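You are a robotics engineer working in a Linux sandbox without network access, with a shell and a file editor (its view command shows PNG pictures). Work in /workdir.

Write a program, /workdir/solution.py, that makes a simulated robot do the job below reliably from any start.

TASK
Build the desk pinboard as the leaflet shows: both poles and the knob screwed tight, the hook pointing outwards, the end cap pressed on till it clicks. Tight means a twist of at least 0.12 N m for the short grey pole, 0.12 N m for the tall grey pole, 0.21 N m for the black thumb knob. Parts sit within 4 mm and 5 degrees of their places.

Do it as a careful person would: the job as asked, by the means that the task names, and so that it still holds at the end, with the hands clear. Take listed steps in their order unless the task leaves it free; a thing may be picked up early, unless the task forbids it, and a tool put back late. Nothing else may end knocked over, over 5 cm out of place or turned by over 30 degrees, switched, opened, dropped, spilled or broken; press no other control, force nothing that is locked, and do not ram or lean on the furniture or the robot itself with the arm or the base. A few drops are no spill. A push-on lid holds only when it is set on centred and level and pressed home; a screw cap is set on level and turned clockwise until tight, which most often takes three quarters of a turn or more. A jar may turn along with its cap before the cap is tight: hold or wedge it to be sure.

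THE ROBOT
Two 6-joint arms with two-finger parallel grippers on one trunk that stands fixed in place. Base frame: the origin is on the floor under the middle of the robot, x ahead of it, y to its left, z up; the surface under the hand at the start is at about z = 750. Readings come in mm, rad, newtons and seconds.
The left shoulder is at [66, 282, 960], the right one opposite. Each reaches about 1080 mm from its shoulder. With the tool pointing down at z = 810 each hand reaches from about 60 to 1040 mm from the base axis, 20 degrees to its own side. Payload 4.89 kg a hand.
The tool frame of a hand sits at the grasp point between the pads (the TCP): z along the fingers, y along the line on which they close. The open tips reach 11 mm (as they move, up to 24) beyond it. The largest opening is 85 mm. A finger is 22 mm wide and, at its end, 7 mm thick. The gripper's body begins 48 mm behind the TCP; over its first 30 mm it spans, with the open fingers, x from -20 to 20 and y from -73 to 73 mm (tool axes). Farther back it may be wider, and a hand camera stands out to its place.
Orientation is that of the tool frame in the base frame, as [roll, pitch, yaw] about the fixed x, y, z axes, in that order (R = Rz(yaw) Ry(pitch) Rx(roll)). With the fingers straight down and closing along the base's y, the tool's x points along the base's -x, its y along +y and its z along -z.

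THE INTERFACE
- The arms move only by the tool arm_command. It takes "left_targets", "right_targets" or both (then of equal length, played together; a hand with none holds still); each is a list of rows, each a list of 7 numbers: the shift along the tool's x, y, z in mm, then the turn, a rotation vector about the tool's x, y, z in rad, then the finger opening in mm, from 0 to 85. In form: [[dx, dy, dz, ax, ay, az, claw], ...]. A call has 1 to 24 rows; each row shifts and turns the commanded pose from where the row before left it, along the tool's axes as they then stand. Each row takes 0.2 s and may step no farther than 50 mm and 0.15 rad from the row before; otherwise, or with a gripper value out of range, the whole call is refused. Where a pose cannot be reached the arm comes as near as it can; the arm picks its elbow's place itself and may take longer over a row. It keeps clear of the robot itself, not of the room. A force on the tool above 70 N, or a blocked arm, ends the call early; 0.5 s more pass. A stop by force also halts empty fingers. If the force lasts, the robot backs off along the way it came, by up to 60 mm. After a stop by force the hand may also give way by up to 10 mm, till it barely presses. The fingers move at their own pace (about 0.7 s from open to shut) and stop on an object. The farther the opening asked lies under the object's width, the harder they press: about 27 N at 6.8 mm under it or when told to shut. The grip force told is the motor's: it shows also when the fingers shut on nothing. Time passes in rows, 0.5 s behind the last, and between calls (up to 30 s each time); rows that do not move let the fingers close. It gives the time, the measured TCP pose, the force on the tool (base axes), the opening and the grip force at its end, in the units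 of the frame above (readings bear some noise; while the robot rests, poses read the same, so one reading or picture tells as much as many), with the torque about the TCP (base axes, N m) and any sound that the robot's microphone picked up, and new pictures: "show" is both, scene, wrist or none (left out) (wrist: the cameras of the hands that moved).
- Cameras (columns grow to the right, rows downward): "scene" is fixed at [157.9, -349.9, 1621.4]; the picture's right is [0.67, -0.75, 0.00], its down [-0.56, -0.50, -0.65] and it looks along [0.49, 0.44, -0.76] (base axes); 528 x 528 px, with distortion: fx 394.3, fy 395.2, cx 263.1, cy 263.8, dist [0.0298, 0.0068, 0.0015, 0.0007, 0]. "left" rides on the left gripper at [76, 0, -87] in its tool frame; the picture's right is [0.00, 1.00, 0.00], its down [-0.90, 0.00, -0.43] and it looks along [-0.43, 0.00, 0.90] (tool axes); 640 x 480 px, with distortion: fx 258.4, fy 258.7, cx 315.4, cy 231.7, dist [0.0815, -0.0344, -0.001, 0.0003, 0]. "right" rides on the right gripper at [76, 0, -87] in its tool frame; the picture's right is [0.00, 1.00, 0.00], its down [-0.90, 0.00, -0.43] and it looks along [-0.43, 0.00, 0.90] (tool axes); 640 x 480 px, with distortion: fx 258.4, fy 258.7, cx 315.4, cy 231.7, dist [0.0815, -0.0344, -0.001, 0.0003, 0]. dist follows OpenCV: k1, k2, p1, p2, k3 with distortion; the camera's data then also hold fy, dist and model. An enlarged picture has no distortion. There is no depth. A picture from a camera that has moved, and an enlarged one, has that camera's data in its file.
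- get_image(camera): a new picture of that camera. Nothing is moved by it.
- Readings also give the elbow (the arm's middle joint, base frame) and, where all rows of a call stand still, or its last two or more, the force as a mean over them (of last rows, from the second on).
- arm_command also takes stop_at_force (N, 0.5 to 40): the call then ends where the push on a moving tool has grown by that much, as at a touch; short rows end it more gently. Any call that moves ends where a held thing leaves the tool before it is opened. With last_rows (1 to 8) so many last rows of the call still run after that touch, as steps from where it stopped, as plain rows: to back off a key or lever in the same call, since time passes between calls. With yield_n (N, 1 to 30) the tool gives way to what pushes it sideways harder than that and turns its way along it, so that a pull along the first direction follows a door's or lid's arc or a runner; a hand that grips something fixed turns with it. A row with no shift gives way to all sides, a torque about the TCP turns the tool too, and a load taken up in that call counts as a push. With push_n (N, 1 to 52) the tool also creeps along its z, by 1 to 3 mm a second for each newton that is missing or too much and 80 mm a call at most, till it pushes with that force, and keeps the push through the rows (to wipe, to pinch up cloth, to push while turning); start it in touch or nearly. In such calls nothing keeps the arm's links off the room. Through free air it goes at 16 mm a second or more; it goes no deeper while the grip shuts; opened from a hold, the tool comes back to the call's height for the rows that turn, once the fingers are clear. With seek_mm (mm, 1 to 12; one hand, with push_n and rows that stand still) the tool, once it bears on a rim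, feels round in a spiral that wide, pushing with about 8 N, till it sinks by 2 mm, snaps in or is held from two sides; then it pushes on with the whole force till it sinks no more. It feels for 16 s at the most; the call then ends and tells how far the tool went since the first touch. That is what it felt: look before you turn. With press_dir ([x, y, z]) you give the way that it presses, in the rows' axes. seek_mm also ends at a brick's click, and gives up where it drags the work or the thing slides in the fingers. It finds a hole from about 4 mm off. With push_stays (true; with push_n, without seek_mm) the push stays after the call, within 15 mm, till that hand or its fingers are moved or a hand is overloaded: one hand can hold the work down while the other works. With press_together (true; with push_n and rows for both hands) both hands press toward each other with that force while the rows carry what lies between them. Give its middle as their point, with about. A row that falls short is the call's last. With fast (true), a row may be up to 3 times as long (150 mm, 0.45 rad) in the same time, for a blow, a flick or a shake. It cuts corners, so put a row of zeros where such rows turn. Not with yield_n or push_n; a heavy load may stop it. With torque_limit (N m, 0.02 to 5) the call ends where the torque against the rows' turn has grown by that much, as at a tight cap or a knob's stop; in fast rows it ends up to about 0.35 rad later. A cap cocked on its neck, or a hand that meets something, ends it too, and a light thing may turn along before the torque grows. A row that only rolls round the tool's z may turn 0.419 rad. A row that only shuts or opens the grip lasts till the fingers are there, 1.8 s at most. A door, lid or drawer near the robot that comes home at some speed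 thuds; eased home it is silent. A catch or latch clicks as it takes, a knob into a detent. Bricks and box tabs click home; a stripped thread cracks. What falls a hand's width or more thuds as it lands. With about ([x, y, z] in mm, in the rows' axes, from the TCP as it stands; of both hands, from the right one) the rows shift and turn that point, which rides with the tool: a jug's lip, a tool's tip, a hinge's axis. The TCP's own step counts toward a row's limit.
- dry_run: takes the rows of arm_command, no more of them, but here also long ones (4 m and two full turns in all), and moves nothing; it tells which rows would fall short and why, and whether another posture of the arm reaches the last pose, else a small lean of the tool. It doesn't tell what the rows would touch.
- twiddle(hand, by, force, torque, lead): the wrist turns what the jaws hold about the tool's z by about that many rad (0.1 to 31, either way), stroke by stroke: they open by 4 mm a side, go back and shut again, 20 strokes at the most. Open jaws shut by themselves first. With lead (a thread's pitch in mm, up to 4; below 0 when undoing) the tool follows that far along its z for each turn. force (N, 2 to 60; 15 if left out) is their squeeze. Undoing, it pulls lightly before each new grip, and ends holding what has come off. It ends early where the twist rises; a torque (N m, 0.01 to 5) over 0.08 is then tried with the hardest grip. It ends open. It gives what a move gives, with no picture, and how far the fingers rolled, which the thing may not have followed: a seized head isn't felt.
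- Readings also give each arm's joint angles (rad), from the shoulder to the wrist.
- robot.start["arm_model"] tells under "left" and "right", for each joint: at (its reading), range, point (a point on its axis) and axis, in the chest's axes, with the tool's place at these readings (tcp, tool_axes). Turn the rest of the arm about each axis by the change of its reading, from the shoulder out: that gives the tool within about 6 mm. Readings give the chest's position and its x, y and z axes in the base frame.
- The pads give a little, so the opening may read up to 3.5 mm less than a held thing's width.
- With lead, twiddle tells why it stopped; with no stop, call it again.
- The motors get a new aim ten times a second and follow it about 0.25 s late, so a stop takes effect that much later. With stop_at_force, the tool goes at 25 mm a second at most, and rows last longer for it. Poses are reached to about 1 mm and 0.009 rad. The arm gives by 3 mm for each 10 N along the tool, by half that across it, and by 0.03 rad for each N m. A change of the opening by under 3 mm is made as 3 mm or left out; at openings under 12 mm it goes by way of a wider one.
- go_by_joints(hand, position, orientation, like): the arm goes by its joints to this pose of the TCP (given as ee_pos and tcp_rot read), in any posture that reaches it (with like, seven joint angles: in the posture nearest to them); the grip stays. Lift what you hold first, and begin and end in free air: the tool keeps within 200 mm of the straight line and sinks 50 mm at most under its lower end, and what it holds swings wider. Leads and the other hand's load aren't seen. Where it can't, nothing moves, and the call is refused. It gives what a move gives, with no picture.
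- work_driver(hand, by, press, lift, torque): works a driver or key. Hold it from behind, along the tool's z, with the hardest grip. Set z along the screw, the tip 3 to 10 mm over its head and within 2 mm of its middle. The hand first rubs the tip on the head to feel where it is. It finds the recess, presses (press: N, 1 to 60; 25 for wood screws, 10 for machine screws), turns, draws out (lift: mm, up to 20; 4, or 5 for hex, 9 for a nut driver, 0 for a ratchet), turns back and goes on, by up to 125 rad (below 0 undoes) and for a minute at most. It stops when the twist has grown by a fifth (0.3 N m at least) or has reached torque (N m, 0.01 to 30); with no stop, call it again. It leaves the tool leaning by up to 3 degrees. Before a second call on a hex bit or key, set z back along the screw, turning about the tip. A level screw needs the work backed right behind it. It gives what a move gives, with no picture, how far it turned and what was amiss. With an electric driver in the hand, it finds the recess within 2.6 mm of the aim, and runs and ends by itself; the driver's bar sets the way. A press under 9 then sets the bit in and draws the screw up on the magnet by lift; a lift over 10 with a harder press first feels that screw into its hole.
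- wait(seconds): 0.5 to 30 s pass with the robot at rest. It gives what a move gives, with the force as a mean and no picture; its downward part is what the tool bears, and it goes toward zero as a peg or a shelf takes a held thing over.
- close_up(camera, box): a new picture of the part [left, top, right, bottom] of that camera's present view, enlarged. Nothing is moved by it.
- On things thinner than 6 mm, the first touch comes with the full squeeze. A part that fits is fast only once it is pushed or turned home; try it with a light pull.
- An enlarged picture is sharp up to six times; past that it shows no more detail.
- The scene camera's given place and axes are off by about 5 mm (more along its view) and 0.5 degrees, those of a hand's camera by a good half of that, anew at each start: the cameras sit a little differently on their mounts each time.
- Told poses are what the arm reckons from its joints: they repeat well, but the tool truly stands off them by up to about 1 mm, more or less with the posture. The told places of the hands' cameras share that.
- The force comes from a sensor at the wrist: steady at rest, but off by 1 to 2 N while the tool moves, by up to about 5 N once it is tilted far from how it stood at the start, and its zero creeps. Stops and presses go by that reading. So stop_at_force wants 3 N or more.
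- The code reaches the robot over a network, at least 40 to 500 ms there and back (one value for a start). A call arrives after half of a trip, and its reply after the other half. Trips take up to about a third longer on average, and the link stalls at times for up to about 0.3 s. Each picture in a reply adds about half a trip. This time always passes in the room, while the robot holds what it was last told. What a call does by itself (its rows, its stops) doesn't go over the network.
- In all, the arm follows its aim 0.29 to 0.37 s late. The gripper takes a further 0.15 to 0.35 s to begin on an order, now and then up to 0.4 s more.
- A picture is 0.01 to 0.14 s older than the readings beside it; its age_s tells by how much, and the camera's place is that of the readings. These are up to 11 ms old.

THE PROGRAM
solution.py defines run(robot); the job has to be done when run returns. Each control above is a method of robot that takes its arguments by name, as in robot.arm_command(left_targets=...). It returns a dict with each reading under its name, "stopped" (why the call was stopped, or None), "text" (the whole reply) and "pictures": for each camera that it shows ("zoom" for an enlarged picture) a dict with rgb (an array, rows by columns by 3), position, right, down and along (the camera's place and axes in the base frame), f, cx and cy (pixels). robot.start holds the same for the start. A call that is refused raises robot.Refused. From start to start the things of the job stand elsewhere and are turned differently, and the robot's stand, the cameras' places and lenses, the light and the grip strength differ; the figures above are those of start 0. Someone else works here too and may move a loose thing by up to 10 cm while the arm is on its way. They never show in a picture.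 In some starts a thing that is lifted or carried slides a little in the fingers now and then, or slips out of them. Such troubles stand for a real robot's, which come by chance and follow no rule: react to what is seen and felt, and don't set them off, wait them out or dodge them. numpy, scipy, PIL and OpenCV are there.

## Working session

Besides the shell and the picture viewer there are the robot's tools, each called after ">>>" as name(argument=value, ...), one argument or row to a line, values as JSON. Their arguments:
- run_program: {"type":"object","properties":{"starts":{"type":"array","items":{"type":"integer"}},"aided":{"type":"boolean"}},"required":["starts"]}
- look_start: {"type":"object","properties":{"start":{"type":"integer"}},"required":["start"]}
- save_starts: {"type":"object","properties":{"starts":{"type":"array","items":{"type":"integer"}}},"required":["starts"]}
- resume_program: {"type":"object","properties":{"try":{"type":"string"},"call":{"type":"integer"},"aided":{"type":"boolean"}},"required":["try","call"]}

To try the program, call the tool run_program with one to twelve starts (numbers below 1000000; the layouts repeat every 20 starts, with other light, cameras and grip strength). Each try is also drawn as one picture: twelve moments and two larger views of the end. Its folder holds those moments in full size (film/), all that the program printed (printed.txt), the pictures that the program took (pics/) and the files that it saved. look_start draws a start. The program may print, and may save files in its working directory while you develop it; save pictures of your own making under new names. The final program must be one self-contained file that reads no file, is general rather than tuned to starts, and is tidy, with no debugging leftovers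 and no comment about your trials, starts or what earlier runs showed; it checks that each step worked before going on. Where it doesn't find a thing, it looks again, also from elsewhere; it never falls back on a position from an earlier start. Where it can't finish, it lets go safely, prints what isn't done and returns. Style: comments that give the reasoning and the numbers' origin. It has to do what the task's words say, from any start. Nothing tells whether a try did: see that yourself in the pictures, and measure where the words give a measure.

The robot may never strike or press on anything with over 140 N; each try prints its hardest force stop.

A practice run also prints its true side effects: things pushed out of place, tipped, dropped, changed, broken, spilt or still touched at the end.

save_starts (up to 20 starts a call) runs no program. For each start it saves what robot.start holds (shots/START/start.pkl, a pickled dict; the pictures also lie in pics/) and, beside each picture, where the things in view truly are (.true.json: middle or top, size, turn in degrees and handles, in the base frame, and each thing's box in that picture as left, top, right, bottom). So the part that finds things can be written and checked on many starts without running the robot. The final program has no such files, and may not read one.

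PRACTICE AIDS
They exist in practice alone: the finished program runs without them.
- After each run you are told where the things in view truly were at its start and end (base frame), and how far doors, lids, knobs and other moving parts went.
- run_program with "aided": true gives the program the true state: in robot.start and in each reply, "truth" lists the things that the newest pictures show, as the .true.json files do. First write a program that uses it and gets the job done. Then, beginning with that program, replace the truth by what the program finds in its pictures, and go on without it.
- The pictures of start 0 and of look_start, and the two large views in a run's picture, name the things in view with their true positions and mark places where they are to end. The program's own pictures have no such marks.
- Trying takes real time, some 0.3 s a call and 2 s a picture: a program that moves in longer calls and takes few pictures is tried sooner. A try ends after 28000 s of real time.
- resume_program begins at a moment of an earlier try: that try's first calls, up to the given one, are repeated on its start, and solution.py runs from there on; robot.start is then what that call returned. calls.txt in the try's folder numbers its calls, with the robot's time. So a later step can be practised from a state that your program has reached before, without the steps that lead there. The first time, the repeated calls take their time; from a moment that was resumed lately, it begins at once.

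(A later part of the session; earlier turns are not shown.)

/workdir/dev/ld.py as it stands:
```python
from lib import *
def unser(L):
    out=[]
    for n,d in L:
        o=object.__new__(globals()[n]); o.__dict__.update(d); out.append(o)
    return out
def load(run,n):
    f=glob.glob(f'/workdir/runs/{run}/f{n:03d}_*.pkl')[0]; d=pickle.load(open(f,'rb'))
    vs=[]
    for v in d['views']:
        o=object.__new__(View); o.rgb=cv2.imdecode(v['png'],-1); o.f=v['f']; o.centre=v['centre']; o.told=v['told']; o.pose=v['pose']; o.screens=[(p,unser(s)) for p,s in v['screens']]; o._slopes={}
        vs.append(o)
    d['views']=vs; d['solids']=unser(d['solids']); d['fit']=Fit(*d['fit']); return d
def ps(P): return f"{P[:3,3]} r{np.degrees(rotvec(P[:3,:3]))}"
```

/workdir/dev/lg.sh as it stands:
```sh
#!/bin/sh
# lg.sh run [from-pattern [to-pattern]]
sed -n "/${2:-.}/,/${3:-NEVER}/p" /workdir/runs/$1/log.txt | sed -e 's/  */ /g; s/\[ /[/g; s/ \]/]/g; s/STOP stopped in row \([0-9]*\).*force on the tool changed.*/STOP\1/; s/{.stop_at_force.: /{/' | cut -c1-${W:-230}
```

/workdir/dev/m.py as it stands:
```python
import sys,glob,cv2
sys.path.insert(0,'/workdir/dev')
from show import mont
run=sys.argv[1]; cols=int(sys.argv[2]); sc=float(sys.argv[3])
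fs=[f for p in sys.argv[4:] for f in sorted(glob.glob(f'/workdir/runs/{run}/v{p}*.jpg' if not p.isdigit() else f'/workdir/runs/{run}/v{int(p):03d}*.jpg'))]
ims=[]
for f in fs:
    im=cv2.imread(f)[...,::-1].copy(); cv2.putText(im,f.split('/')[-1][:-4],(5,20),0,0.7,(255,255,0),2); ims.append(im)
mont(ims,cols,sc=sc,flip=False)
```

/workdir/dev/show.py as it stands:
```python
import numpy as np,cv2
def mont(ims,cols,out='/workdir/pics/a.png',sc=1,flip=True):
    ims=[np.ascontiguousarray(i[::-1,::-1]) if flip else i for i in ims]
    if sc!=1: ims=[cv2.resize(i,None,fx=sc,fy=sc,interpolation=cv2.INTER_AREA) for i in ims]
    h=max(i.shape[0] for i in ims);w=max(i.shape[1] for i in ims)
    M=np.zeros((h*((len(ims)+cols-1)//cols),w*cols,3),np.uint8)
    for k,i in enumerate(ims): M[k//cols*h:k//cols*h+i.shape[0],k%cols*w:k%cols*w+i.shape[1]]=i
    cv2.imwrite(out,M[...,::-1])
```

```bash
cd /workdir && W=190 sh dev/lg.sh 031_start0 '===== short' '===== tall' | grep -v '_board' | head -90
```

```text
===== short pole t235
 choose short pole: right w16 grip [0. 0. 139.] lean 0 roll 0.72 at [654. -265. 756.] (0.4s)
 fit v76 shortpole_loose_part sup 0.73 n340 shift [0.9 -0.4 0.] r[0. -0. -0.]
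 [shut] t248 p[654.8 -265.7 894.9] F[-0.1 -0.1 0.9] T[0.04 -0.03 0.02] w15.6 
 lookouts left [-114. 198. 132.] [-198. -114. 132.] (1.0s)
 fit v81 shortpole_sight_part sup 0.71 n468 shift [1.1 -2.6 -3.3] r[-0.1 0. -0.]
 SIGHT short pole [2.1 2. 42.9] r[0.6 0.1 120.]
 w [0.1 -0.53 42.73] F[-0.1 -0.5 -0.3] T[0.1 -0.04 0.01]
 [right n13 {6} miss3.4] t271 p[686.2 112.8 919.9] F[-0.1 -0.8 1.3] T[0.1 -0.02 0.02] w15.6 rel [-0.2 -0.3 16.3] r[0.6 0.1 119.8] STOP13
 fit v89 shortpole_sight_part sup 0.72 n492 shift [-0.5 0.3 0.2] r[-0.1 -0. 0.]
 SIGHT short pole [-0.7 -0.3 37.3] r[0.7 0.2 119.8]
 fit v97 shortpole_sight_part sup 0.70 n489 shift [0.1 0.4 -0.7] r[0. 0.1 -0.]
 SIGHT short pole [-0.9 -0.4 38.3] r[0.6 0.2 119.8]
 w [-0.06 -0.44 38.27] F[-0.2 -0.2 -0.9] T[0.05 -0.05 0.01]
 [right n12 {6} miss3.8] t293 p[686.2 111.8 919.9] F[-0.4 -0.2 0.2] T[0.03 -0.12 0.02] w15.6 rel [-0.2 -0.4 16.8] r[0.6 0.2 119.8] STOP12
 fit v105 shortpole_sight_part sup 0.71 n490 shift [0. -0.6 0.9] r[0. 0. -0.]
 SIGHT short pole [0.1 -0.6 36.9] r[0.6 0.2 119.8]
 w [-0.36 0.35 36.65] F[-0.9 -0.4 -0.5] T[0.09 -0.14 0.01]
 [right n11 {6} miss2.8] t306 p[686.7 112.8 919.8] F[-0.8 -0.6 1.1] T[0.07 -0.1 0.01] w15.6 rel [-0.6 0.4 15.7] r[0.6 0.2 119.8] STOP11
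 fit v113 shortpole_sight_part sup 0.73 n485 shift [0.1 0.1 -1.1] r[0.1 0. -0.]
 SIGHT short pole [-0.5 0.1 38.4] r[0.5 0.1 119.8]
 w [-0.49 -1.06 38.49] F[-0.1 0.3 -0.4] T[-0.01 -0.04 0.01]
 [right n12 {6} miss3.9] t320 p[686. 113.5 919.7] F[-0.3 -0.3 0.9] T[0.04 -0.08 0.01] w15.6 rel [-1.1 -0.3 16.8] r[0.5 0.1 119.8] STOP12
 fit v121 shortpole_sight_part sup 0.74 n494 shift [0.3 0.4 1.] r[-0. 0. -0.]
 SIGHT short pole [-1.4 -0.9 37.] r[0.5 0.1 119.8]
 w [0.14 0.41 36.61] F[-0.3 -0.3 -0.5] T[0.06 -0.06 0.]
 [right n11 {6} miss3.0] t334 p[687.1 112.3 919.7] F[-0.5 -0.1 0.7] T[0.01 -0.1 0.01] w15.6 rel [-0.1 0.2 15.8] r[0.5 0.1 119.8] STOP11
 fit v129 shortpole_sight_part sup 0.72 n486 shift [-0.3 -0.5 0.2] r[0. 0.1 -0.]
 SIGHT short pole [0.2 0.4 38.1] r[0.4 0.2 119.8]
 w [-0.95 0.84 37.66] F[-0.2 -0.3 -0.7] T[0.05 -0.06 0.01]
 [right n11 {6} miss2.7] t348 p[687.3 113.7 919.7] F[0.2 -0.3 0.9] T[0.06 -0.02 0.02] w15.6 rel [-1. 0.7 15.7] r[0.4 0.2 119.8] STOP11
 fit v137 shortpole_sight_part sup 0.73 n486 shift [-0.2 0.4 -0.3] r[-0.1 0. -0.]
 SIGHT short pole [-1.5 0.5 38.2] r[0.4 0.3 119.8]
 w [0.6 -1.59 37.81] F[0.1 0.3 -0.2] T[-0.02 -0.01 0.]
 [right n12 {6} miss2.9] t362 p[685.2 112.1 919.7] F[0.2 0. 1.3] T[0. 0.01 0.01] w15.6 rel [0.1 -1.6 15.9] r[0.4 0.3 119.8] STOP12
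 fit v145 shortpole_sight_part sup 0.71 n488 shift [0.1 -0.1 -0.1] r[-0. 0. -0.]
 SIGHT short pole [0.3 -1.9 37.7] r[0.3 0.3 119.8]
 w [1.06 0.5 37.7] F[-0.4 -0.2 -0.8] T[0.05 -0.09 0.01]
 [right n11 {6} miss3.4] t376 p[688.2 112.3 920.] F[-0.2 -0.6 0.8] T[0.08 -0.06 0.02] w15.6 rel [0.1 1.3 16.3] r[0.3 0.3 119.8] STOP11
PRINT Setback: the short pole does not find its way over the rim
 w [0.18 1.22 37.5] F[0.1 0.1 -1.5] T[0. -0.02 -0.01]
SURVEY v149 25s missing: ['short pole', 'tall pole', 'leaflet', 'wiper', 'cards'] 
===== short pole t430
 lookouts left [-114. 198. 132.] [-198. -114. 132.] (1.3s)
 fit v157 shortpole_sight_part sup 0.72 n480 shift [1.6 -1.2 -0.2] r[-0.1 0.1 0.]
 SIGHT short pole [3. -1.8 38.] r[-0.4 -0.1 120.]
 w [0.45 0.36 38.07] F[-0.9 -0.2 0.2] T[0.04 -0.16 -0.01]
 [right n11 {6} miss3.1] t453 p[687. 113.9 919.5] F[-0.5 -0.3 1.1] T[0.07 -0.13 0.01] w15.6 rel [0.3 0.4 16.1] r[-0.4 -0.1 120.] STOP11
 fit v165 shortpole_sight_part sup 0.72 n473 shift [0.4 0.1 0.] r[-0.1 -0.1 -0.]
 SIGHT short pole [0.1 -0. 37.7] r[-0.3 -0.1 120.]
 w [0.06 -0. 37.73] F[-0.8 -0.4 -1.] T[0.07 -0.14 0.]
 [right n11 {6} miss3.2] t467 p[687. 114.1 919.7] F[-0.4 -0.2 1.] T[0.07 -0.1 0.] w15.6 rel [-0. 0.1 16.2] r[-0.3 -0.1 120.] STOP11
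 fit v173 shortpole_sight_part sup 0.73 n499 shift [-0. 1.8 2.2] r[-0.2 0.1 0.]
 SIGHT short pole [-1.7 -1.1 35.8] r[-0.3 0.2 120.]
 w [-0.37 -0.1 35.32] F[-0.4 -0.3 -0.2] T[0.06 -0.06 -0.01]
 w [-0.06 0.3 11.32] F[-0.5 -0.5 0.4] T[0.09 -0.09 0.]
 w [-0.05 0.6 10.12] F[-0.2 -0.4 0.2] T[0.08 -0.03 -0.01]
 w [0.14 0.49 8.52] F[-0.3 -0.5 0.1] T[0.12 -0.03 0.]
 [right n6 {6} miss7.0] t488 p[687.8 111.7 910.6] F[-3.9 -2.8 1.] T[0.04 0.01 0.] w15.6 rel [0.7 -1.1 4.9] r[-0.5 0.5 120.] STOP3
 REGRIP
 fit v177 shortpole_regrip_part sup 0.73 n419 shift [0.6 1.6 0.7] r[-0.1 0.2 -0.]
 [shut] t508 p[686.6 110.8 911.2] F[-0.7 0.3 0.8] T[0. -0.11 0.] w15.6 
 [twiddle] t570 p[686.4 110.6 909.2] F[-0.9 0.1 0.5] T[0. -0.15 0.] w25.0 ['fingers rolled: 18.326', 'strokes: 7']
 [twiddle] t616 p[686.5 110.8 909.] F[-0.6 0. 0.9] T[0.03 -0.09 -0.01] w25.0 STOP the twist at the wrist rose to the torque asked for ['fingers rolled: 7.226', 'strokes: 5']
 [twiddle] t628 p[686.7 111. 908.9] F[-1. 0.2 0.7] T[-0.02 -0.17 -0.01] w25.0 STOP the twist at the wrist rose to the torque asked for ['fingers rolled: 0.0', 'strokes: 2']
 lookouts left [-198. 114. 132.] [-59. -220. 132.] (0.8s)
 fit v182 shortpole_sight_part sup 0.72 n675 shift [0.2 0.8 0.6] r[0.5 -0.1 0.]
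 INSPECT short pole [-0.8 0.2 0.6] r[0.1 0.5 0.]
===== tall pole t657
```

```bash
cd /workdir && W=190 sh dev/lg.sh 031_start0 '===== short' '===== tall' | grep 'fit v' | head -12; python dev/m.py 031_start0 4 0.6 77 78 79 80 81 82 83 84
```

```text
 fit v76 shortpole_loose_part sup 0.73 n340 shift [0.9 -0.4 0.] r[0. -0. -0.]
 fit v77 shortpole_sight_board sup 0.89 n1224 shift [-0.4 -1.4 1.1] r[0.4 0.2 -0.1]
 fit v79 shortpole_sight_board sup 0.89 n982 shift [6.2 5.3 -6.1] r[-0.1 0.2 -0.2]
 fit v81 shortpole_sight_part sup 0.71 n468 shift [1.1 -2.6 -3.3] r[-0.1 0. -0.]
 fit v85 shortpole_sight_board sup 0.89 n981 shift [6.1 5.1 -6.] r[-0.1 0.2 -0.2]
 fit v87 shortpole_sight_board sup 0.89 n1233 shift [-0.2 -0.9 1.2] r[0.3 0.3 -0.1]
 fit v89 shortpole_sight_part sup 0.72 n492 shift [-0.5 0.3 0.2] r[-0.1 -0. 0.]
 fit v93 shortpole_sight_board sup 0.89 n1233 shift [-0.1 -1. 1.1] r[0.3 0.2 -0.1]
 fit v95 shortpole_sight_board sup 0.89 n984 shift [6.1 5.1 -6.3] r[-0.1 0.3 -0.2]
 fit v97 shortpole_sight_part sup 0.70 n489 shift [0.1 0.4 -0.7] r[0. 0.1 -0.]
 fit v101 shortpole_sight_board sup 0.84 n982 shift [3.9 3.8 -4.9] r[-0.1 0.3 -0.2]
 fit v103 shortpole_sight_board sup 0.88 n1223 shift [-0.2 -1. 1.1] r[0.3 0.2 -0.2]
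```

View /workdir/pics/a.png

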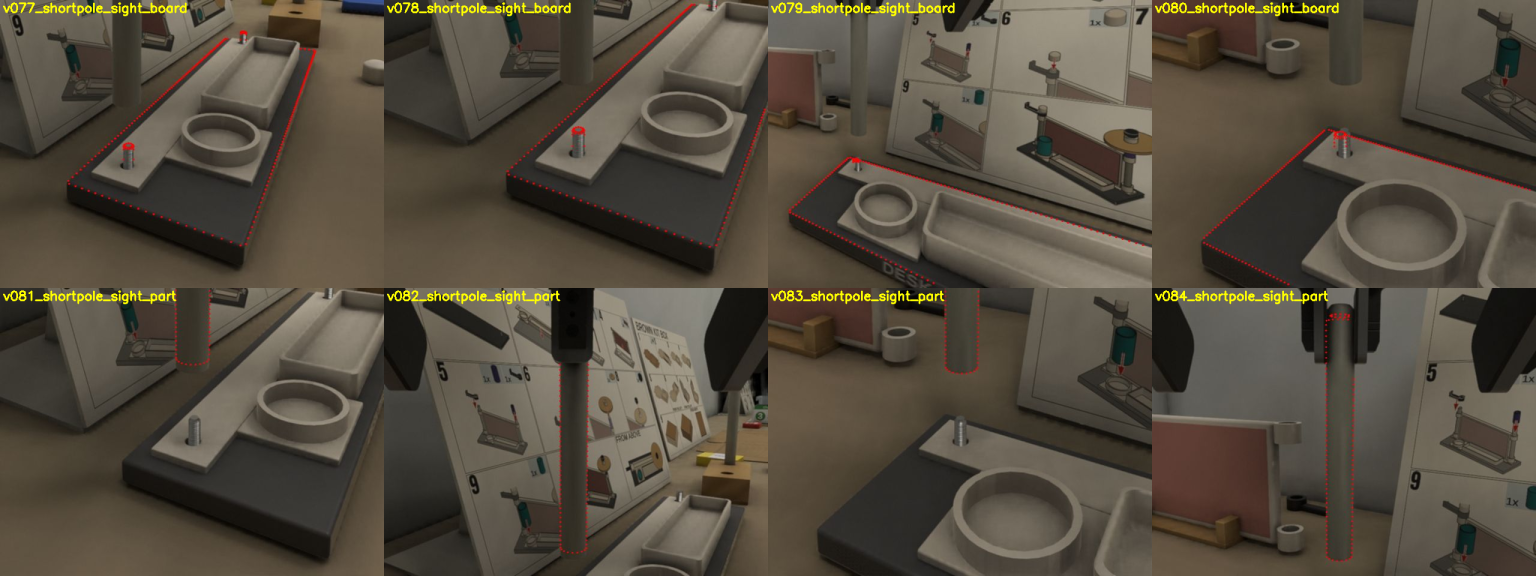

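```bash
cd /workdir && W=170 sh dev/lg.sh 031_start3 '===== shelf' '===== knob' | head -24; echo; W=170 sh dev/lg.sh 031_start6 '===== knob' '===== cup' | head -24; echo; W=200 sh dev/lg.sh 031_start6 '===== short' 'SURVEY' | grep -v 'fit v'; echo;  W=170 sh dev/lg.sh 031_start4 '===== knob' 'SURVEY' | grep  'fit v';
```

```text
===== shelf t1085
 choose shelf: left w30 grip [-2. 0. 35.] lean 10 roll -0.10 at [573. 361. 750.] (1.3s)
 fit v196 shelf_loose_part sup 0.89 n508 shift [1.6 1.2 0.5] r[0. 0. 0.]
 [shut] t1098 p[572.7 361.7 786.1] F[0.8 -0.5 0.6] T[0.01 0.12 0.02] w30.0 
 lookouts right [-288. -77. 170.] [59. -220. 132.] (0.8s)
 fit v197 shelf_sight_board sup 0.85 n152 shift [-0.2 0.4 0.7] r[-0.1 -0. 0.1]
 fit v199 shelf_sight_board sup 0.85 n602 shift [-1.4 2.1 -2.4] r[-0. -0. 0.]
 fit v201 shelf_sight_part sup 0.53 n1589 shift [1.1 0.8 -0.8] r[0.4 -1.3 -0.]
 SIGHT shelf [-0.9 0.8 47.8] r[-0.1 -1.4 45.3]
 fit v205 shelf_sight_board sup 0.86 n608 shift [-0.9 0.5 -2.4] r[-0.1 0. 0.]
 fit v207 shelf_sight_board sup 0.76 n148 shift [-0.7 0.5 0.9] r[-0.1 -0. -0.]
 fit v209 shelf_sight_part sup 0.45 n1611 shift [0.3 -0.1 -0.7] r[0.3 -0.6 0.]
PRINT Setback: the shelf is not seen where it should be
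 w [-0.68 0.68 47.07] F[0.9 -0.1 -0.5] T[-0.02 0.12 -0.01]
SURVEY v213 28s missing: ['shelf'] 
===== shelf t1185
 lookouts right [-288. -77. 170.] [59. -220. 132.] (0.9s)
 fit v218 shelf_sight_board sup 0.87 n147 shift [0.3 -0.2 1.2] r[-0.1 -0. -0.1]
 fit v220 shelf_sight_board sup 0.83 n601 shift [1. -3.6 2.1] r[0.1 -0.2 -0.1]
 fit v222 shelf_sight_part sup 0.65 n1646 shift [1.3 -0.9 0.3] r[-0. 0.8 0.]
 SIGHT shelf [-0.6 -1.5 47.1] r[-0.4 0.9 44.9]
 fit v226 shelf_sight_board sup 0.86 n599 shift [-0.4 2.1 -2.4] r[-0. -0. -0.]
 fit v228 shelf_sight_board sup 0.83 n144 shift [0.2 -0.2 1.] r[-0.1 -0. -0.]
 fit v230 shelf_sight_part sup 0.53 n1606 shift [-0.2 0.6 -0.6] r[0.4 -0.9 0.]

===== knob t1259
 choose knob: right w31 grip [0. 0. 27.] lean 0 roll -0.59 at [713. -211. 750.] (2.1s)
 fit v211 knob_loose_part sup 0.93 n223 shift [0.9 0.9 -0.] r[0. 0. 0.]
 [shut] t1272 p[714. -210.5 777.8] F[0.7 -0.1 0.3] T[0.02 0.1 0.02] w31.5 
 lookouts left [-288. 77. 170.] [59. 220. 132.] (0.9s)
 fit v212 knob_sight_board sup 0.62 n245 shift [1.5 -1.5 1.3] r[0.1 0. 0.1]
 fit v214 knob_sight_board sup 0.56 n279 shift [-0.5 -1.7 -0.4] r[-0. -0.3 0.5]
 fit v216 knob_sight_part sup 0.61 n289 shift [2. -1.8 -0.7] r[0.1 -0.1 0.]
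 SIGHT knob [2.6 -2.1 39.3] r[0.2 -0.1 104.9]
 w [0.77 -0.57 39.1] F[0.3 -0.8 -0.7] T[0.12 0.04 0.03]
 w [0.39 -0.73 14.2] F[-0.1 -1.2 4.5] T[0.13 0.03 0.02]
 fit v220 knob_sight_board sup 0.63 n294 shift [1. -1.5 1.6] r[0.1 -0. -0.2]
 fit v222 knob_sight_board sup 0.62 n241 shift [1.4 -1.3 1.1] r[0.1 0. 0.1]
 fit v224 knob_sight_part sup 0.63 n293 shift [0.8 0.4 1.3] r[-0.1 1.8 -0.]
 SIGHT knob [0.2 -2.7 37.3] r[-1.4 1.2 104.9]
 fit v228 knob_sight_board sup 0.55 n241 shift [0.8 -1.1 0.9] r[0.1 -0. 0.]
 fit v230 knob_sight_board sup 0.44 n345 shift [-0.1 0.2 4.3] r[0.1 -0.2 -0.7]
PRINT Setback: the base is not where it was
 w [0.38 -0.69 38.49] F[-0.7 -0.8 -1.1] T[0.11 -0.12 0.02]
SURVEY v232 24s missing: ['knob', 'leaflet', 'wiper', 'cards'] 
===== knob t1360
 lookouts left [-288. 77. 170.] [59. 220. 132.] (0.8s)
 fit v236 knob_sight_board sup 0.61 n244 shift [1. 0.8 1.] r[0.1 -0. 0.1]
 fit v238 knob_sight_board sup 0.66 n296 shift [0.4 0.4 1.4] r[0.1 -0. -0.4]

===== short pole t254
 choose short pole: right w16 grip [-2. 0. 141.] lean 10 roll 0.84 at [780. -304. 756.] (0.6s)
 [shut] t266 p[780.4 -302.7 897.3] F[-0.7 -0.6 0.8] T[0.07 -0.08 0.03] w15.6 
 lookouts left [-288. -77. 170.] [-198. 114. 132.] (2.6s)
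 SIGHT short pole [2.5 2.2 37.4] r[0. -0.5 120.1]
 w [0.36 -0.14 37.19] F[0.4 -1.1 -1.1] T[0.17 0.05 0.03]
 w [0.16 0.06 12.19] F[0.2 -1. -0.4] T[0.14 0.03 0.03]
 w [0.26 0.06 10.79] F[-0.2 -1.6 -0.4] T[0.22 -0.02 0.04]
 w [0.46 0.16 8.39] F[0. -0.9 -0.5] T[0.13 0. 0.03]
 [right n6 {6} miss6.5] t296 p[733.4 184.7 912.9] F[0.7 -0.2 0.1] T[0.05 0.02 -0.01] w15.6 rel [1.2 0.9 4.3] r[0.2 -0.6 120.] STOP6
 REGRIP
PRINT Setback: no hand gets down on the short pole
SURVEY v50 41s missing: [] 
===== short pole t373
 REGRIP
 [shut] t386 p[736.5 184.8 912.6] F[0.9 2.6 0.] T[0.05 0. 0.01] w16.0 
 [twiddle] t449 p[735.2 185.4 910.2] F[0. -0.1 0.1] T[0.02 0.01 0.] w24.9 ['fingers rolled: 18.151', 'strokes: 7']
 [twiddle] t496 p[735.2 185.3 908.7] F[0.7 0.3 -0.3] T[-0.05 0.1 0.01] w24.9 STOP the twist at the wrist rose to the torque asked for ['fingers rolled: 7.103', 'strokes: 5']
 [twiddle] t508 p[735.2 185.3 908.7] F[0.8 0.4 -0.7] T[-0.05 0.11 0.01] w24.9 STOP the twist at the wrist rose to the torque asked for ['fingers rolled: 0.0', 'strokes: 2']
 lookouts left [-198. 114. 132.] [-59. -220. 132.] (0.9s)
 INSPECT short pole [-0.1 -0.1 0.6] r[-0. 0.1 -0.]
===== tall pole t536
 choose tall pole: right w16 grip [0. 0. 182.] lean 0 roll -0.07 at [778. -368. 756.] (0.3s)
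 [shut] t548 p[779.2 -367.6 938.8] F[-0.2 -0.8 0.3] T[0.13 -0.03 0.01] w16.0 
 lookouts left [-59. 220. 132.] [-198. -114. 132.] (1.1s)
 SIGHT tall pole [-0. 1.2 39.] r[0.4 -0.2 104.9]
 w [-0.01 0.3 39.5] F[0.9 -0.4 -1.4] T[0.06 0.12 0.01]
 w [-0.01 0.4 11.7] F[-0.4 -0.7 -0.7] T[0.03 -0.03 0.01]
 w [0.29 0.4 10.4] F[0.3 -0.9 -0.7] T[0.07 0.06 0.01]
 w [0.49 0.3 9.] F[0.1 -0.7 -0.3] T[0.06 0.04 0.]
 [right n6 {6} miss7.2] t578 p[736.1 -84.2 955.6] F[0. -0.9 -2.2] T[0.07 0. 0.] w16.0 rel [0.7 0.5 5.1] r[0.4 -0.2 104.8] STOP3
 [twiddle] t644 p[734.7 -84.6 953.1] F[-0.2 -0.6 0.6] T[0.08 -0.03 0.01] w24.9 ['fingers rolled: 18.326', 'strokes: 7']
 [twiddle] t690 p[734.8 -84.6 952.] F[0.1 -0.3 -0.4] T[0.04 0.03 0.01] w24.9 STOP the twist at the wrist rose to the torque asked for ['fingers rolled: 7.191', 'strokes: 5']
 [twiddle] t702 p[734.6 -84.8 952.] F[0.6 -1.1 -0.1] T[0.15 0.09 0.01] w24.9 STOP the twist at the wrist rose to the torque asked for ['fingers rolled: 0.0', 'strokes: 2']
 lookouts right [-59. -220. 132.] [-198. 114. 132.] (0.9s)
 INSPECT tall pole [0.3 -0.2 0.8] r[0.2 -0.2 0.]
hemmed [] 18s
===== panel t754
 choose panel: left w12 grip [-32. 0. 114.] lean 10 roll 1.27 at [853. 366. 756.] (1.8s)
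 [shut] t769 p[862.2 336.1 870.6] F[0.2 0.3 0.5] T[-0.17 0.08 0.01] w8.7 
 lookouts right [0. -228. 132.] [-220. 59. 132.] (0.9s)
 SIGHT panel [-1.1 0.3 212.5] r[0.4 -0.1 -0.1]
 SIGHT panel [0.2 0.9 212.1] r[0.3 -0.1 -0.]
 RINGS h177 shift[0. 0.] [-0.61 0.19 0.79] [-0.6 -1.16 0.38] 0.84 w12.0
 RINGS h149 shift[0. 0.] [-0.2 0.24 -0.16] [-0.19 -0.45 0.99] 0.81 w12.0
 RINGS h135 shift[0. 0.] [-0.31 0.17 3.39] [-0.31 0.19 3.11] 0.83 w12.0
 RINGS h75 shift[0. 0.] [-0.1 -0.01 0.01] [-0.1 -0.11 0.16] 0.82 w12.0
 RINGS h38 shift[0. 0.] [0.1 -0.02 1.46] [0.11 0.51 2.62] 0.80 w12.3
 [left n18 {6} miss6.2] t864 p[735.2 82.5 887.9] F[0.7 -0.3 -1.9] T[0.07 0.11 -0.03] w11.6 STOP17
 [right n19 {} miss4.7] t875 p[396.1 -368.4 1197.9] F[0.7 -0.9 -1.6] T[0.2 0.05 0.07] w85.1 
 [shut] t876 p[734.6 82.4 948.7] F[0.6 -0.1 -0.2] T[0. 0.07 -0.01] w0.0 
 [left n14 {6} miss5.1] t885 p[734.8 51.6 911.] F[0.4 -0.1 0.6] T[0.04 0.11 0.01] w0.0 STOP14
 lookouts left [0. 190. 184.] [-228. -0. 132.] (0.8s)
 INSPECT panel [0. -0.6 -0.2] r[-0.5 -0. 0.2]
===== spacer t912
 choose spacer: right w24 grip [0. 0. 44.] lean 0 roll -0.12 at [622. -174. 750.] (3.6s)
 [shut] t927 p[623. -173.4 794.3] F[0.3 -0.5 0.] T[0.08 0.03 0.02] w23.6 
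 lookouts left [-381. 102. 223.] [59. 220. 132.] (0.7s)
 SIGHT spacer [3. 1. 92.6] r[0.3 0.3 104.7]
 w [-0.18 0.12 92.6] F[0.3 -0.9 -0.8] T[0.13 0.03 0.]
 w [-0.28 0.32 66.2] F[0.7 -1. -0.1] T[0.15 0.1 0.02]
 w [-0.28 0.22 64.6] F[0.6 -0.4 0.3] T[0.05 0.1 0.01]
 w [-0.18 0.12 62.9] F[0.3 -0.4 -0.2] T[0.05 0.04 0.02]
 lookouts right [-228. 0. 132.] [-0. -228. 132.] (0.9s)
 INSPECT spacer [-0.7 0.1 1.4] r[0.3 -0.1 0.]
===== hook t994
 choose hook: left w73.2 grip [-23. 0. 18.] lean 0 roll 1.12 at [702. 312. 750.] (1.7s)
 [shut] t1006 p[723.3 322. 768.6] F[0.8 -0.4 0.1] T[0.06 0.11 0.02] w73.5 
 lookouts right [-381. -102. 223.] [59. -220. 132.] (0.7s)
 SIGHT hook [-0.9 -1.4 49.5] r[-0.3 -0.3 -0.2]
 w [-0.52 0.36 49.41] F[0.8 -0.6 -0.3] T[0.07 0.13 0.]
 w [-0.42 0.56 23.41] F[1.2 -0.6 -0.1] T[0.08 0.16 0.03]
 w [-0.42 0.66 22.41] F[1. -0.3 -0.1] T[0.04 0.14 0.02]
 w [-0.32 0.56 20.51] F[1.2 -0.4 0.] T[0.04 0.18 0.01]
 lookouts left [-228. 0. 132.] [-0. -190. 184.] (0.8s)
 INSPECT hook [0.7 0.2 1.7] r[1.3 -6.3 -0.1]
===== end cap t1067
 choose end cap: right w24 grip [-2. 0. 28.] lean 10 roll -0.78 at [712. -158. 750.] (4.2s)
 [shut] t1084 p[711.3 -159.1 779.1] F[0.2 -1.1 -0.3] T[0.17 0.02 0.04] w23.9 
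 lookouts left [-381. -102. 223.] [-198. 114. 132.] (1.0s)
 SIGHT end cap [1.2 -1.1 34.4] r[0.2 -0.3 120.]
 w [0.11 -0.74 34.57] F[0.2 -1.5 -0.6] T[0.2 0.01 0.04]
 w [0.01 0.06 7.27] F[0.4 -0.8 -1.] T[0.13 0.03 0.03]
 w [0.11 0.16 5.87] F[0.3 -1.1 0.3] T[0.16 0.03 0.05]
 w [0.01 0.16 4.97] F[0.7 -0.6 0.2] T[0.09 0.09 0.04]
 [right n4 {6} miss4.0] t1114 p[733.9 185.2 934.3] F[-0.3 -1. 0.8] T[0.15 -0.05 0.04] w23.9 rel [0. -0.1 2.] r[0.1 -0.3 120.] STOP4
 [shut] t1125 p[733.7 185. 994.2] F[0.3 -1.1 -1.2] T[0.17 0.02 0.04] w0.0 
 [right n17 {6} miss9.7] t1131 p[733.4 183.5 950.] F[0. -1.1 2.2] T[0.16 0.02 0.04] w0.0 STOP14
 [right n10 {'push_n': 20, 'press_dir': [0.17366133057270908, 3.727849855526702e-05, 0.9848054330039155]} miss1.8] t1134 p[733.2 183.4 948.3] F[-3. -2.8 18.8] T[0.1 0.23 0.05] w0.0 ['heard: snap']
 [right n3 {} miss9.6] t1136 p[733.7 183.6 948.7] F[1.1 -0.6 3.4] T[0.18 -0.01 0.04] w0.0 
 lookouts left [-198. 114. 132.] [-59. -220. 132.] (0.9s)
 INSPECT end cap [-0.2 0.1 1.2] r[1.1 0.7 -0.]
===== shelf t1160
 choose shelf: left w30 grip [-2. 0. 35.] lean 10 roll -0.69 at [690. 436. 750.] (4.4s)
 [shut] t1179 p[690. 434.6 785.9] F[1. -0.1 0.6] T[0. 0.16 0.04] w29.6 
 lookouts right [-288. -77. 170.] [59. -220. 132.] (0.8s)
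 SIGHT shelf [1.3 -0. 48.7] r[0.6 -1.5 59.9]
 SIGHT shelf [-0.2 -0.6 47.3] r[-0.3 1.1 60.]
 SIGHT shelf [0. 0.1 47.9] r[0.2 -0. 60.]
 w [-0.07 0.31 47.61] F[0.6 -0.2 -1.1] T[0.02 0.07 0.]
 w [0.23 0.51 21.61] F[0.3 -0.3 -0.5] T[0.03 0.04 0.03]
 w [0.33 0.51 19.31] F[1. -0.2 -0.1] T[0.02 0.16 0.02]
 w [0.13 0.51 18.11] F[0.4 -0.2 -0.3] T[0.02 0.07 0.02]
 lookouts right [0. -395. 223.] [-228. 0. 132.] (0.8s)
 INSPECT shelf [-0.4 0.3 0.7] r[-0.2 0.3 -0.]
===== knob t1259
 choose knob: right w31 grip [0. 0. 27.] lean 0 roll -0.59 at [713. -211. 750.] (2.1s)
 [shut] t1272 p[714. -210.5 777.8] F[0.7 -0.1 0.3] T[0.02 0.1 0.02] w31.5 
 lookouts left [-288. 77. 170.] [59. 220. 132.] (0.9s)
 SIGHT knob [2.6 -2.1 39.3] r[0.2 -0.1 104.9]
 w [0.77 -0.57 39.1] F[0.3 -0.8 -0.7] T[0.12 0.04 0.03]
 w [0.39 -0.73 14.2] F[-0.1 -1.2 4.5] T[0.13 0.03 0.02]
 SIGHT knob [0.2 -2.7 37.3] r[-1.4 1.2 104.9]
PRINT Setback: the base is not where it was
 w [0.38 -0.69 38.49] F[-0.7 -0.8 -1.1] T[0.11 -0.12 0.02]
SURVEY v232 24s missing: ['knob', 'leaflet', 'wiper', 'cards'] 

 fit v228 knob_loose_part sup 0.93 n224 shift [2.2 0.5 -0.3] r[0. 0. -0.]
 fit v229 knob_sight_board sup 0.66 n248 shift [0.1 -0.7 -0.2] r[-0.1 0. -0.]
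 fit v231 knob_sight_board sup 0.70 n280 shift [0.5 -0.8 -0.2] r[0. 0.1 -0.3]
 fit v233 knob_sight_part sup 0.75 n367 shift [2. -0. -0.4] r[0.1 -0.6 -0.]
 fit v237 knob_sight_board sup 0.71 n22 shift [5.1 1. 0.] r[0. -0. -0.]
 fit v239 knob_sight_board sup 0.83 n154 shift [1.5 0. -0.5] r[-0. -0.1 0.1]
 fit v241 knob_sight_part sup 0.69 n640 shift [-4.8 -2.4 -0.5] r[-0.6 -0.2 0.]
 fit v245 knob_sight_board sup 0.87 n374 shift [1.4 1. -1.1] r[-0.1 -0.1 -0.]
 fit v247 knob_sight_board sup 0.73 n55 shift [-1. 2.6 -0.2] r[0. 0. 0.]
 fit v249 knob_sight_part sup 0.86 n611 shift [-0.6 -0.9 2.2] r[0.2 -0.1 0.]
```

```bash
cd /workdir && python dev/m.py 031_start3 4 0.6 205 206 207 208 209 210 211 212; cp pics/a.png pics/b.png; python dev/m.py 031_start6 4 0.6 228 229 230 231 224 225 226 227; cp pics/a.png pics/c.png;  python dev/m.py 031_start4 4 0.6 237 238 239 240 241 242 243 244 249 250 251 252
```

```text
(no output)
```

View /workdir/pics/b.png

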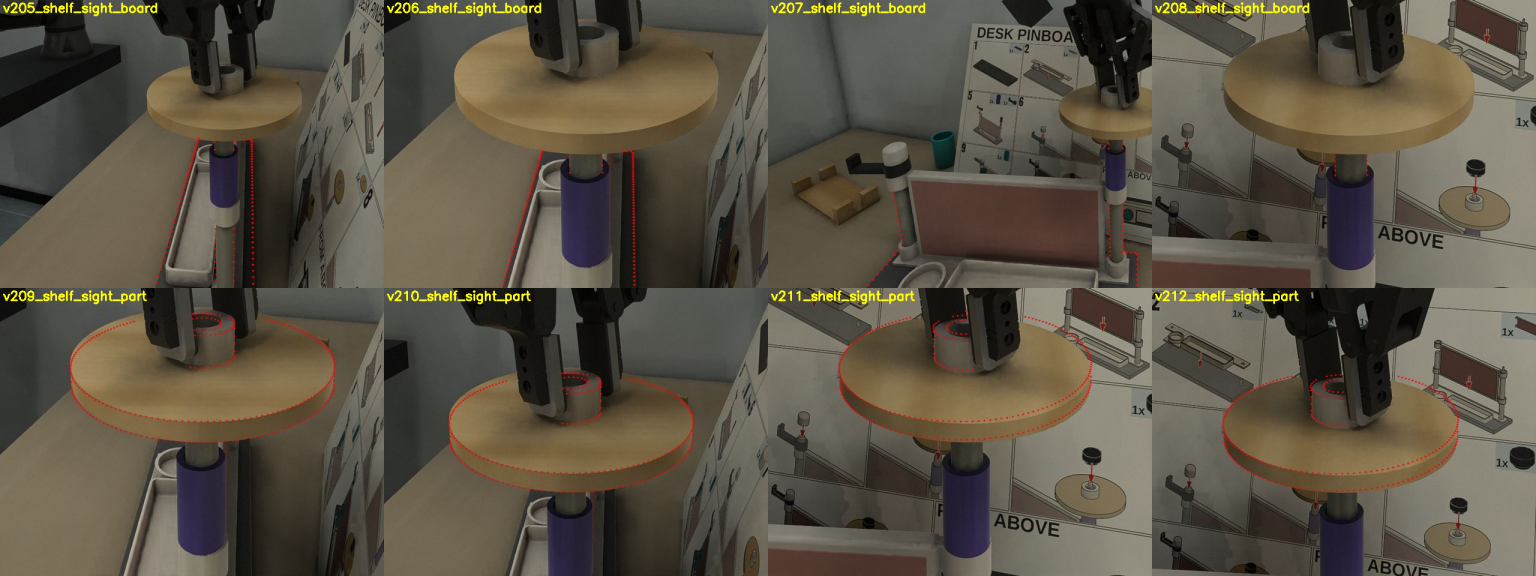

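View /workdir/pics/c.png

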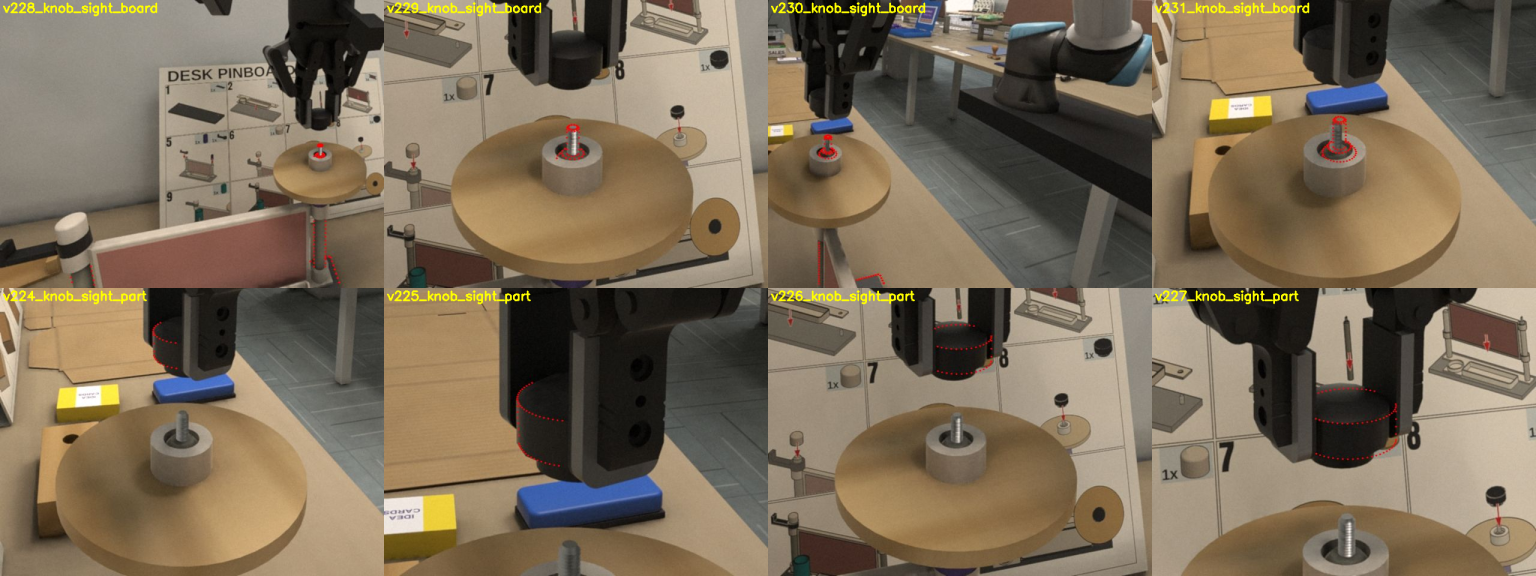

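View /workdir/pics/a.png

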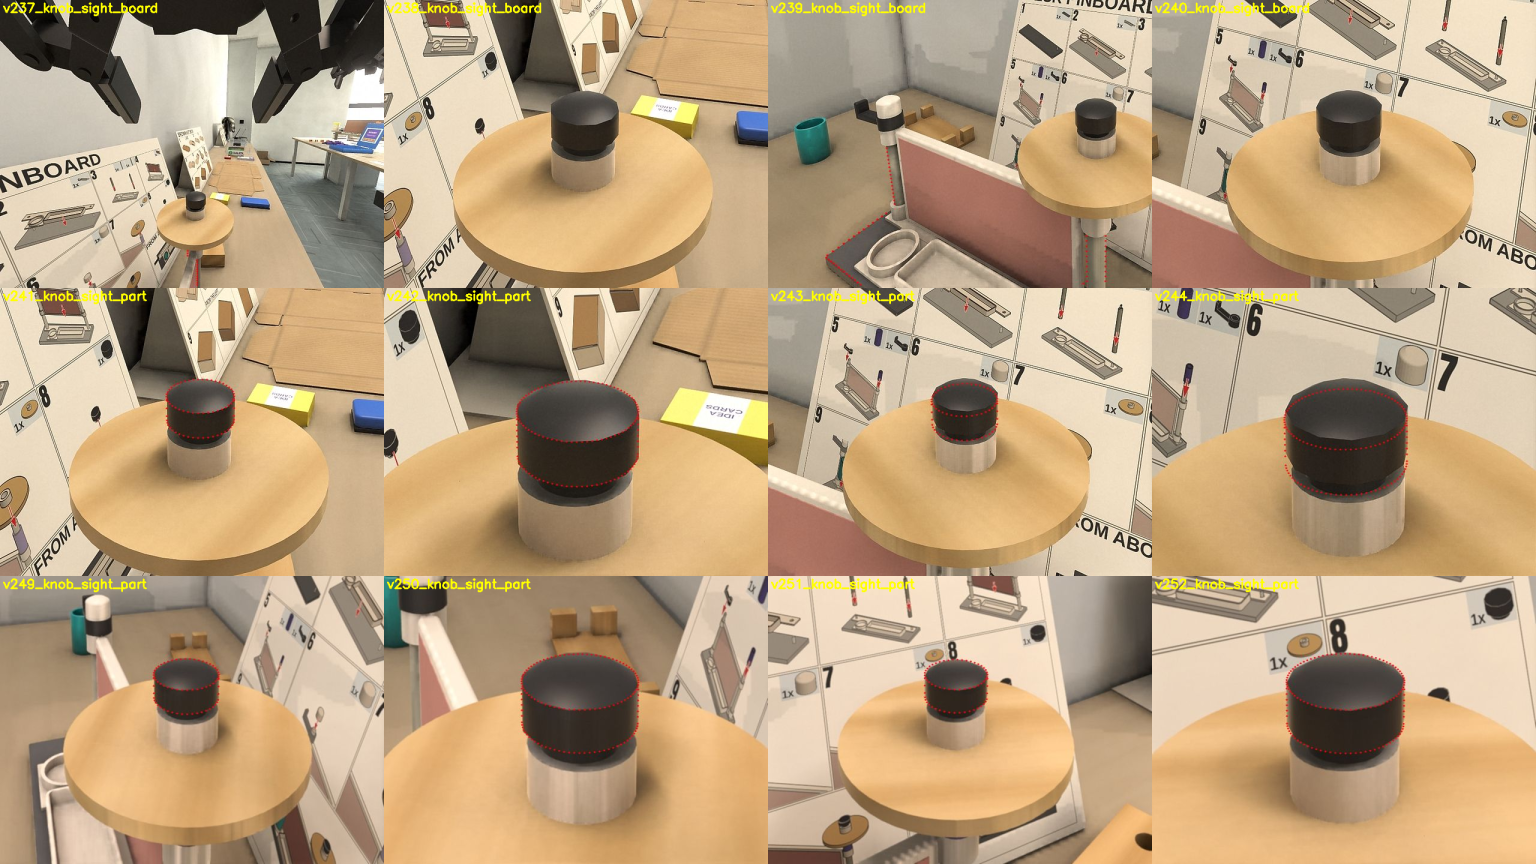

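```bash
cd /workdir/dev && (python sv.py 031_start4 253 knob > /tmp/a.txt & python sv.py 031_start4 5 "tall pole,short pole,leaflet" > /tmp/b.txt; wait); cat /tmp/a.txt /tmp/b.txt | cut -c1-150; python sv.py 031_start8 5 leaflet | cut -c1-150
```

```text
   knob [1031. -352.  750.] 0 col 0.34 ->  [1038.56 -345.34  750.  ] r[ 0.    0.   -0.31] 0.22 n53 col 0.22
   knob [1028.  283.  750.] 4 col 0.28 ->  [1039.45  276.52  750.  ] r[0.   0.   3.91] 0.24 n73 col 0.18
   knob [649. 681. 750.] 1 col 0.28 ->  [649.26 690.6  750.  ] r[0.  0.  0.9] 0.21 n54 col 0.18
   knob [699. 682. 750.] -7 col 0.27 ->  [695.14 691.09 750.  ] r[ 0.   0.  -6.9] 0.19 n54 col 0.16
   knob [1028. -201.  750.] 6 col 0.24 ->  [1036.2  -194.61  750.  ] r[0.   0.   6.35] 0.24 n77 col 0.17
missing ['knob', 'panel rest'] 55s
   leaflet [877.  48. 750.] -96 col 0.75 ->  [879.06  47.01 750.  ] r[-13.6   14.52 -92.96] 0.81 n1936 col 0.73
   leaflet [873.  18. 750.] -83 col 0.65 ->  [880.81  43.43 750.  ] r[-13.83  14.13 -90.44] 0.53 n1942 col 0.68
   leaflet [881.  97. 750.] -97 col 0.64 ->  [883.03  98.53 750.  ] r[-13.58  14.55 -93.11] 0.52 n1922 col 0.58
   leaflet [882. 112. 750.] -92 col 0.64 ->  [883.03  98.86 750.  ] r[-13.58  14.55 -93.1 ] 0.52 n1925 col 0.59
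   leaflet [897. -26. 750.] -75 col 0.63 ->  [901.6  -17.03 750.  ] r[-14.62  12.68 -81.14] 0.21 n1904 col 0.54
   leaflet [578. 229. 750.] -84 col 0.44 ->  [572.85 236.53 750.  ] r[-14.51  12.9  -82.54] 0.34 n2064 col 0.41
   leaflet [578. 201. 750.] -85 col 0.43 ->  [577.68 199.99 750.  ] r[-14.49  12.94 -82.8 ] 0.33 n2202 col 0.41
   leaflet [579. 158. 750.] -84 col 0.41 ->  [582.8  154.64 750.  ] r[-14.49  12.94 -82.79] 0.32 n2338 col 0.40
   leaflet [575. 261. 750.] -85 col 0.40 ->  [572.28 246.82 750.  ] r[-14.49  12.93 -82.76] 0.36 n2025 col 0.36
   leaflet [ 917. -380.  750.] -108 col 0.39 ->  [ 930.71 -373.22  750.  ] r[ -12.5    16.22 -103.81] 0.16 n1007 col 0.32
   leaflet [1123. -447.  750.] 72 col 0.29 ->  [1123.22 -455.95  750.  ] r[-15.41 -11.03  70.59] 0.16 n42 col 0.30
   tall pole [ 805. -166.  756.] -75 col 0.43 ->  [ 805.68 -165.13  756.  ] r[  0.     0.   -74.93] 0.46 n539 col 0.43
   tall pole [ 788. -104.  756.] -75 col 0.26 ->  [ 788.68 -103.62  756.  ] r[  0.     0.   -74.93] 0.35 n599 col 0.27
   short pole [ 805. -166.  756.] -75 col 0.42 ->  [ 805.18 -165.15  756.  ] r[  0.     0.   -74.93] 0.39 n317 col 0.42
   short pole [ 788. -104.  756.] -75 col 0.31 ->  [ 788.53 -103.81  756.  ] r[  0.     0.   -74.93] 0.67 n400 col 0.31
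missing ['tall pole', 'panel rest', 'leaflet'] 58s
   leaflet [740. -12. 750.] -91 col 0.75 ->  [741.54 -10.39 750.  ] r[-13.94  13.95 -89.25] 0.85 n2274 col 0.72
   leaflet [741.  40. 750.] -93 col 0.66 ->  [742.28  25.62 750.  ] r[-13.93  13.95 -89.28] 0.52 n2256 col 0.64
   leaflet [742.  61. 750.] -89 col 0.65 ->  [742.31  68.55 750.  ] r[-13.93  13.95 -89.28] 0.48 n2230 col 0.62
   leaflet [757. -57. 750.] -74 col 0.63 ->  [765.13 -36.24 750.  ] r[-14.8   12.33 -78.88] 0.26 n2240 col 0.54
   leaflet [757. -98. 750.] -74 col 0.60 ->  [738.42 -95.3  750.  ] r[-15.08  11.75 -75.18] 0.29 n2236 col 0.45
   leaflet [ 783. -558.  750.] -64 col 0.53 ->  [ 777.56 -566.83  750.  ] r[-15.81  10.07 -64.46] 0.14 n1247 col 0.48
   leaflet [ 745. -559.  750.] -90 col 0.52 ->  [ 743.34 -552.95  750.  ] r[-13.93  13.96 -89.34] 0.41 n1166 col 0.50
   leaflet [ 742. -582.  750.] -92 col 0.52 ->  [ 743.29 -582.89  750.  ] r[-13.93  13.96 -89.35] 0.49 n1072 col 0.48
   leaflet [ 741. -534.  750.] -89 col 0.51 ->  [ 743.51 -520.04  750.  ] r[-13.93  13.96 -89.34] 0.39 n1248 col 0.47
   leaflet [440. 183. 750.] -88 col 0.49 ->  [448.55 191.44 750.  ] r[-13.88  14.05 -89.93] 0.14 n1036 col 0.47
   leaflet [ 978. -463.  750.] 116 col 0.45 ->  [ 960.76 -466.28  750.  ] r[-11.24 -17.94 114.79] 0.18 n530 col 0.46
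   leaflet [ 962. -558.  750.] 90 col 0.41 ->  [ 944.96 -562.65  750.  ] r[-13.8  -14.18  90.77] 0.13 n290 col 0.42
   leaflet [ 958. -529.  750.] 91 col 0.40 ->  [ 944.05 -526.12  750.  ] r[-13.97 -13.88  88.83] 0.12 n246 col 0.39
   leaflet [ 958. -591.  750.] 88 col 0.33 ->  [ 944.13 -606.26  750.  ] r[-13.92 -13.97  89.43] 0.20 n260 col 0.40
missing ['panel rest', 'leaflet'] 42s
```

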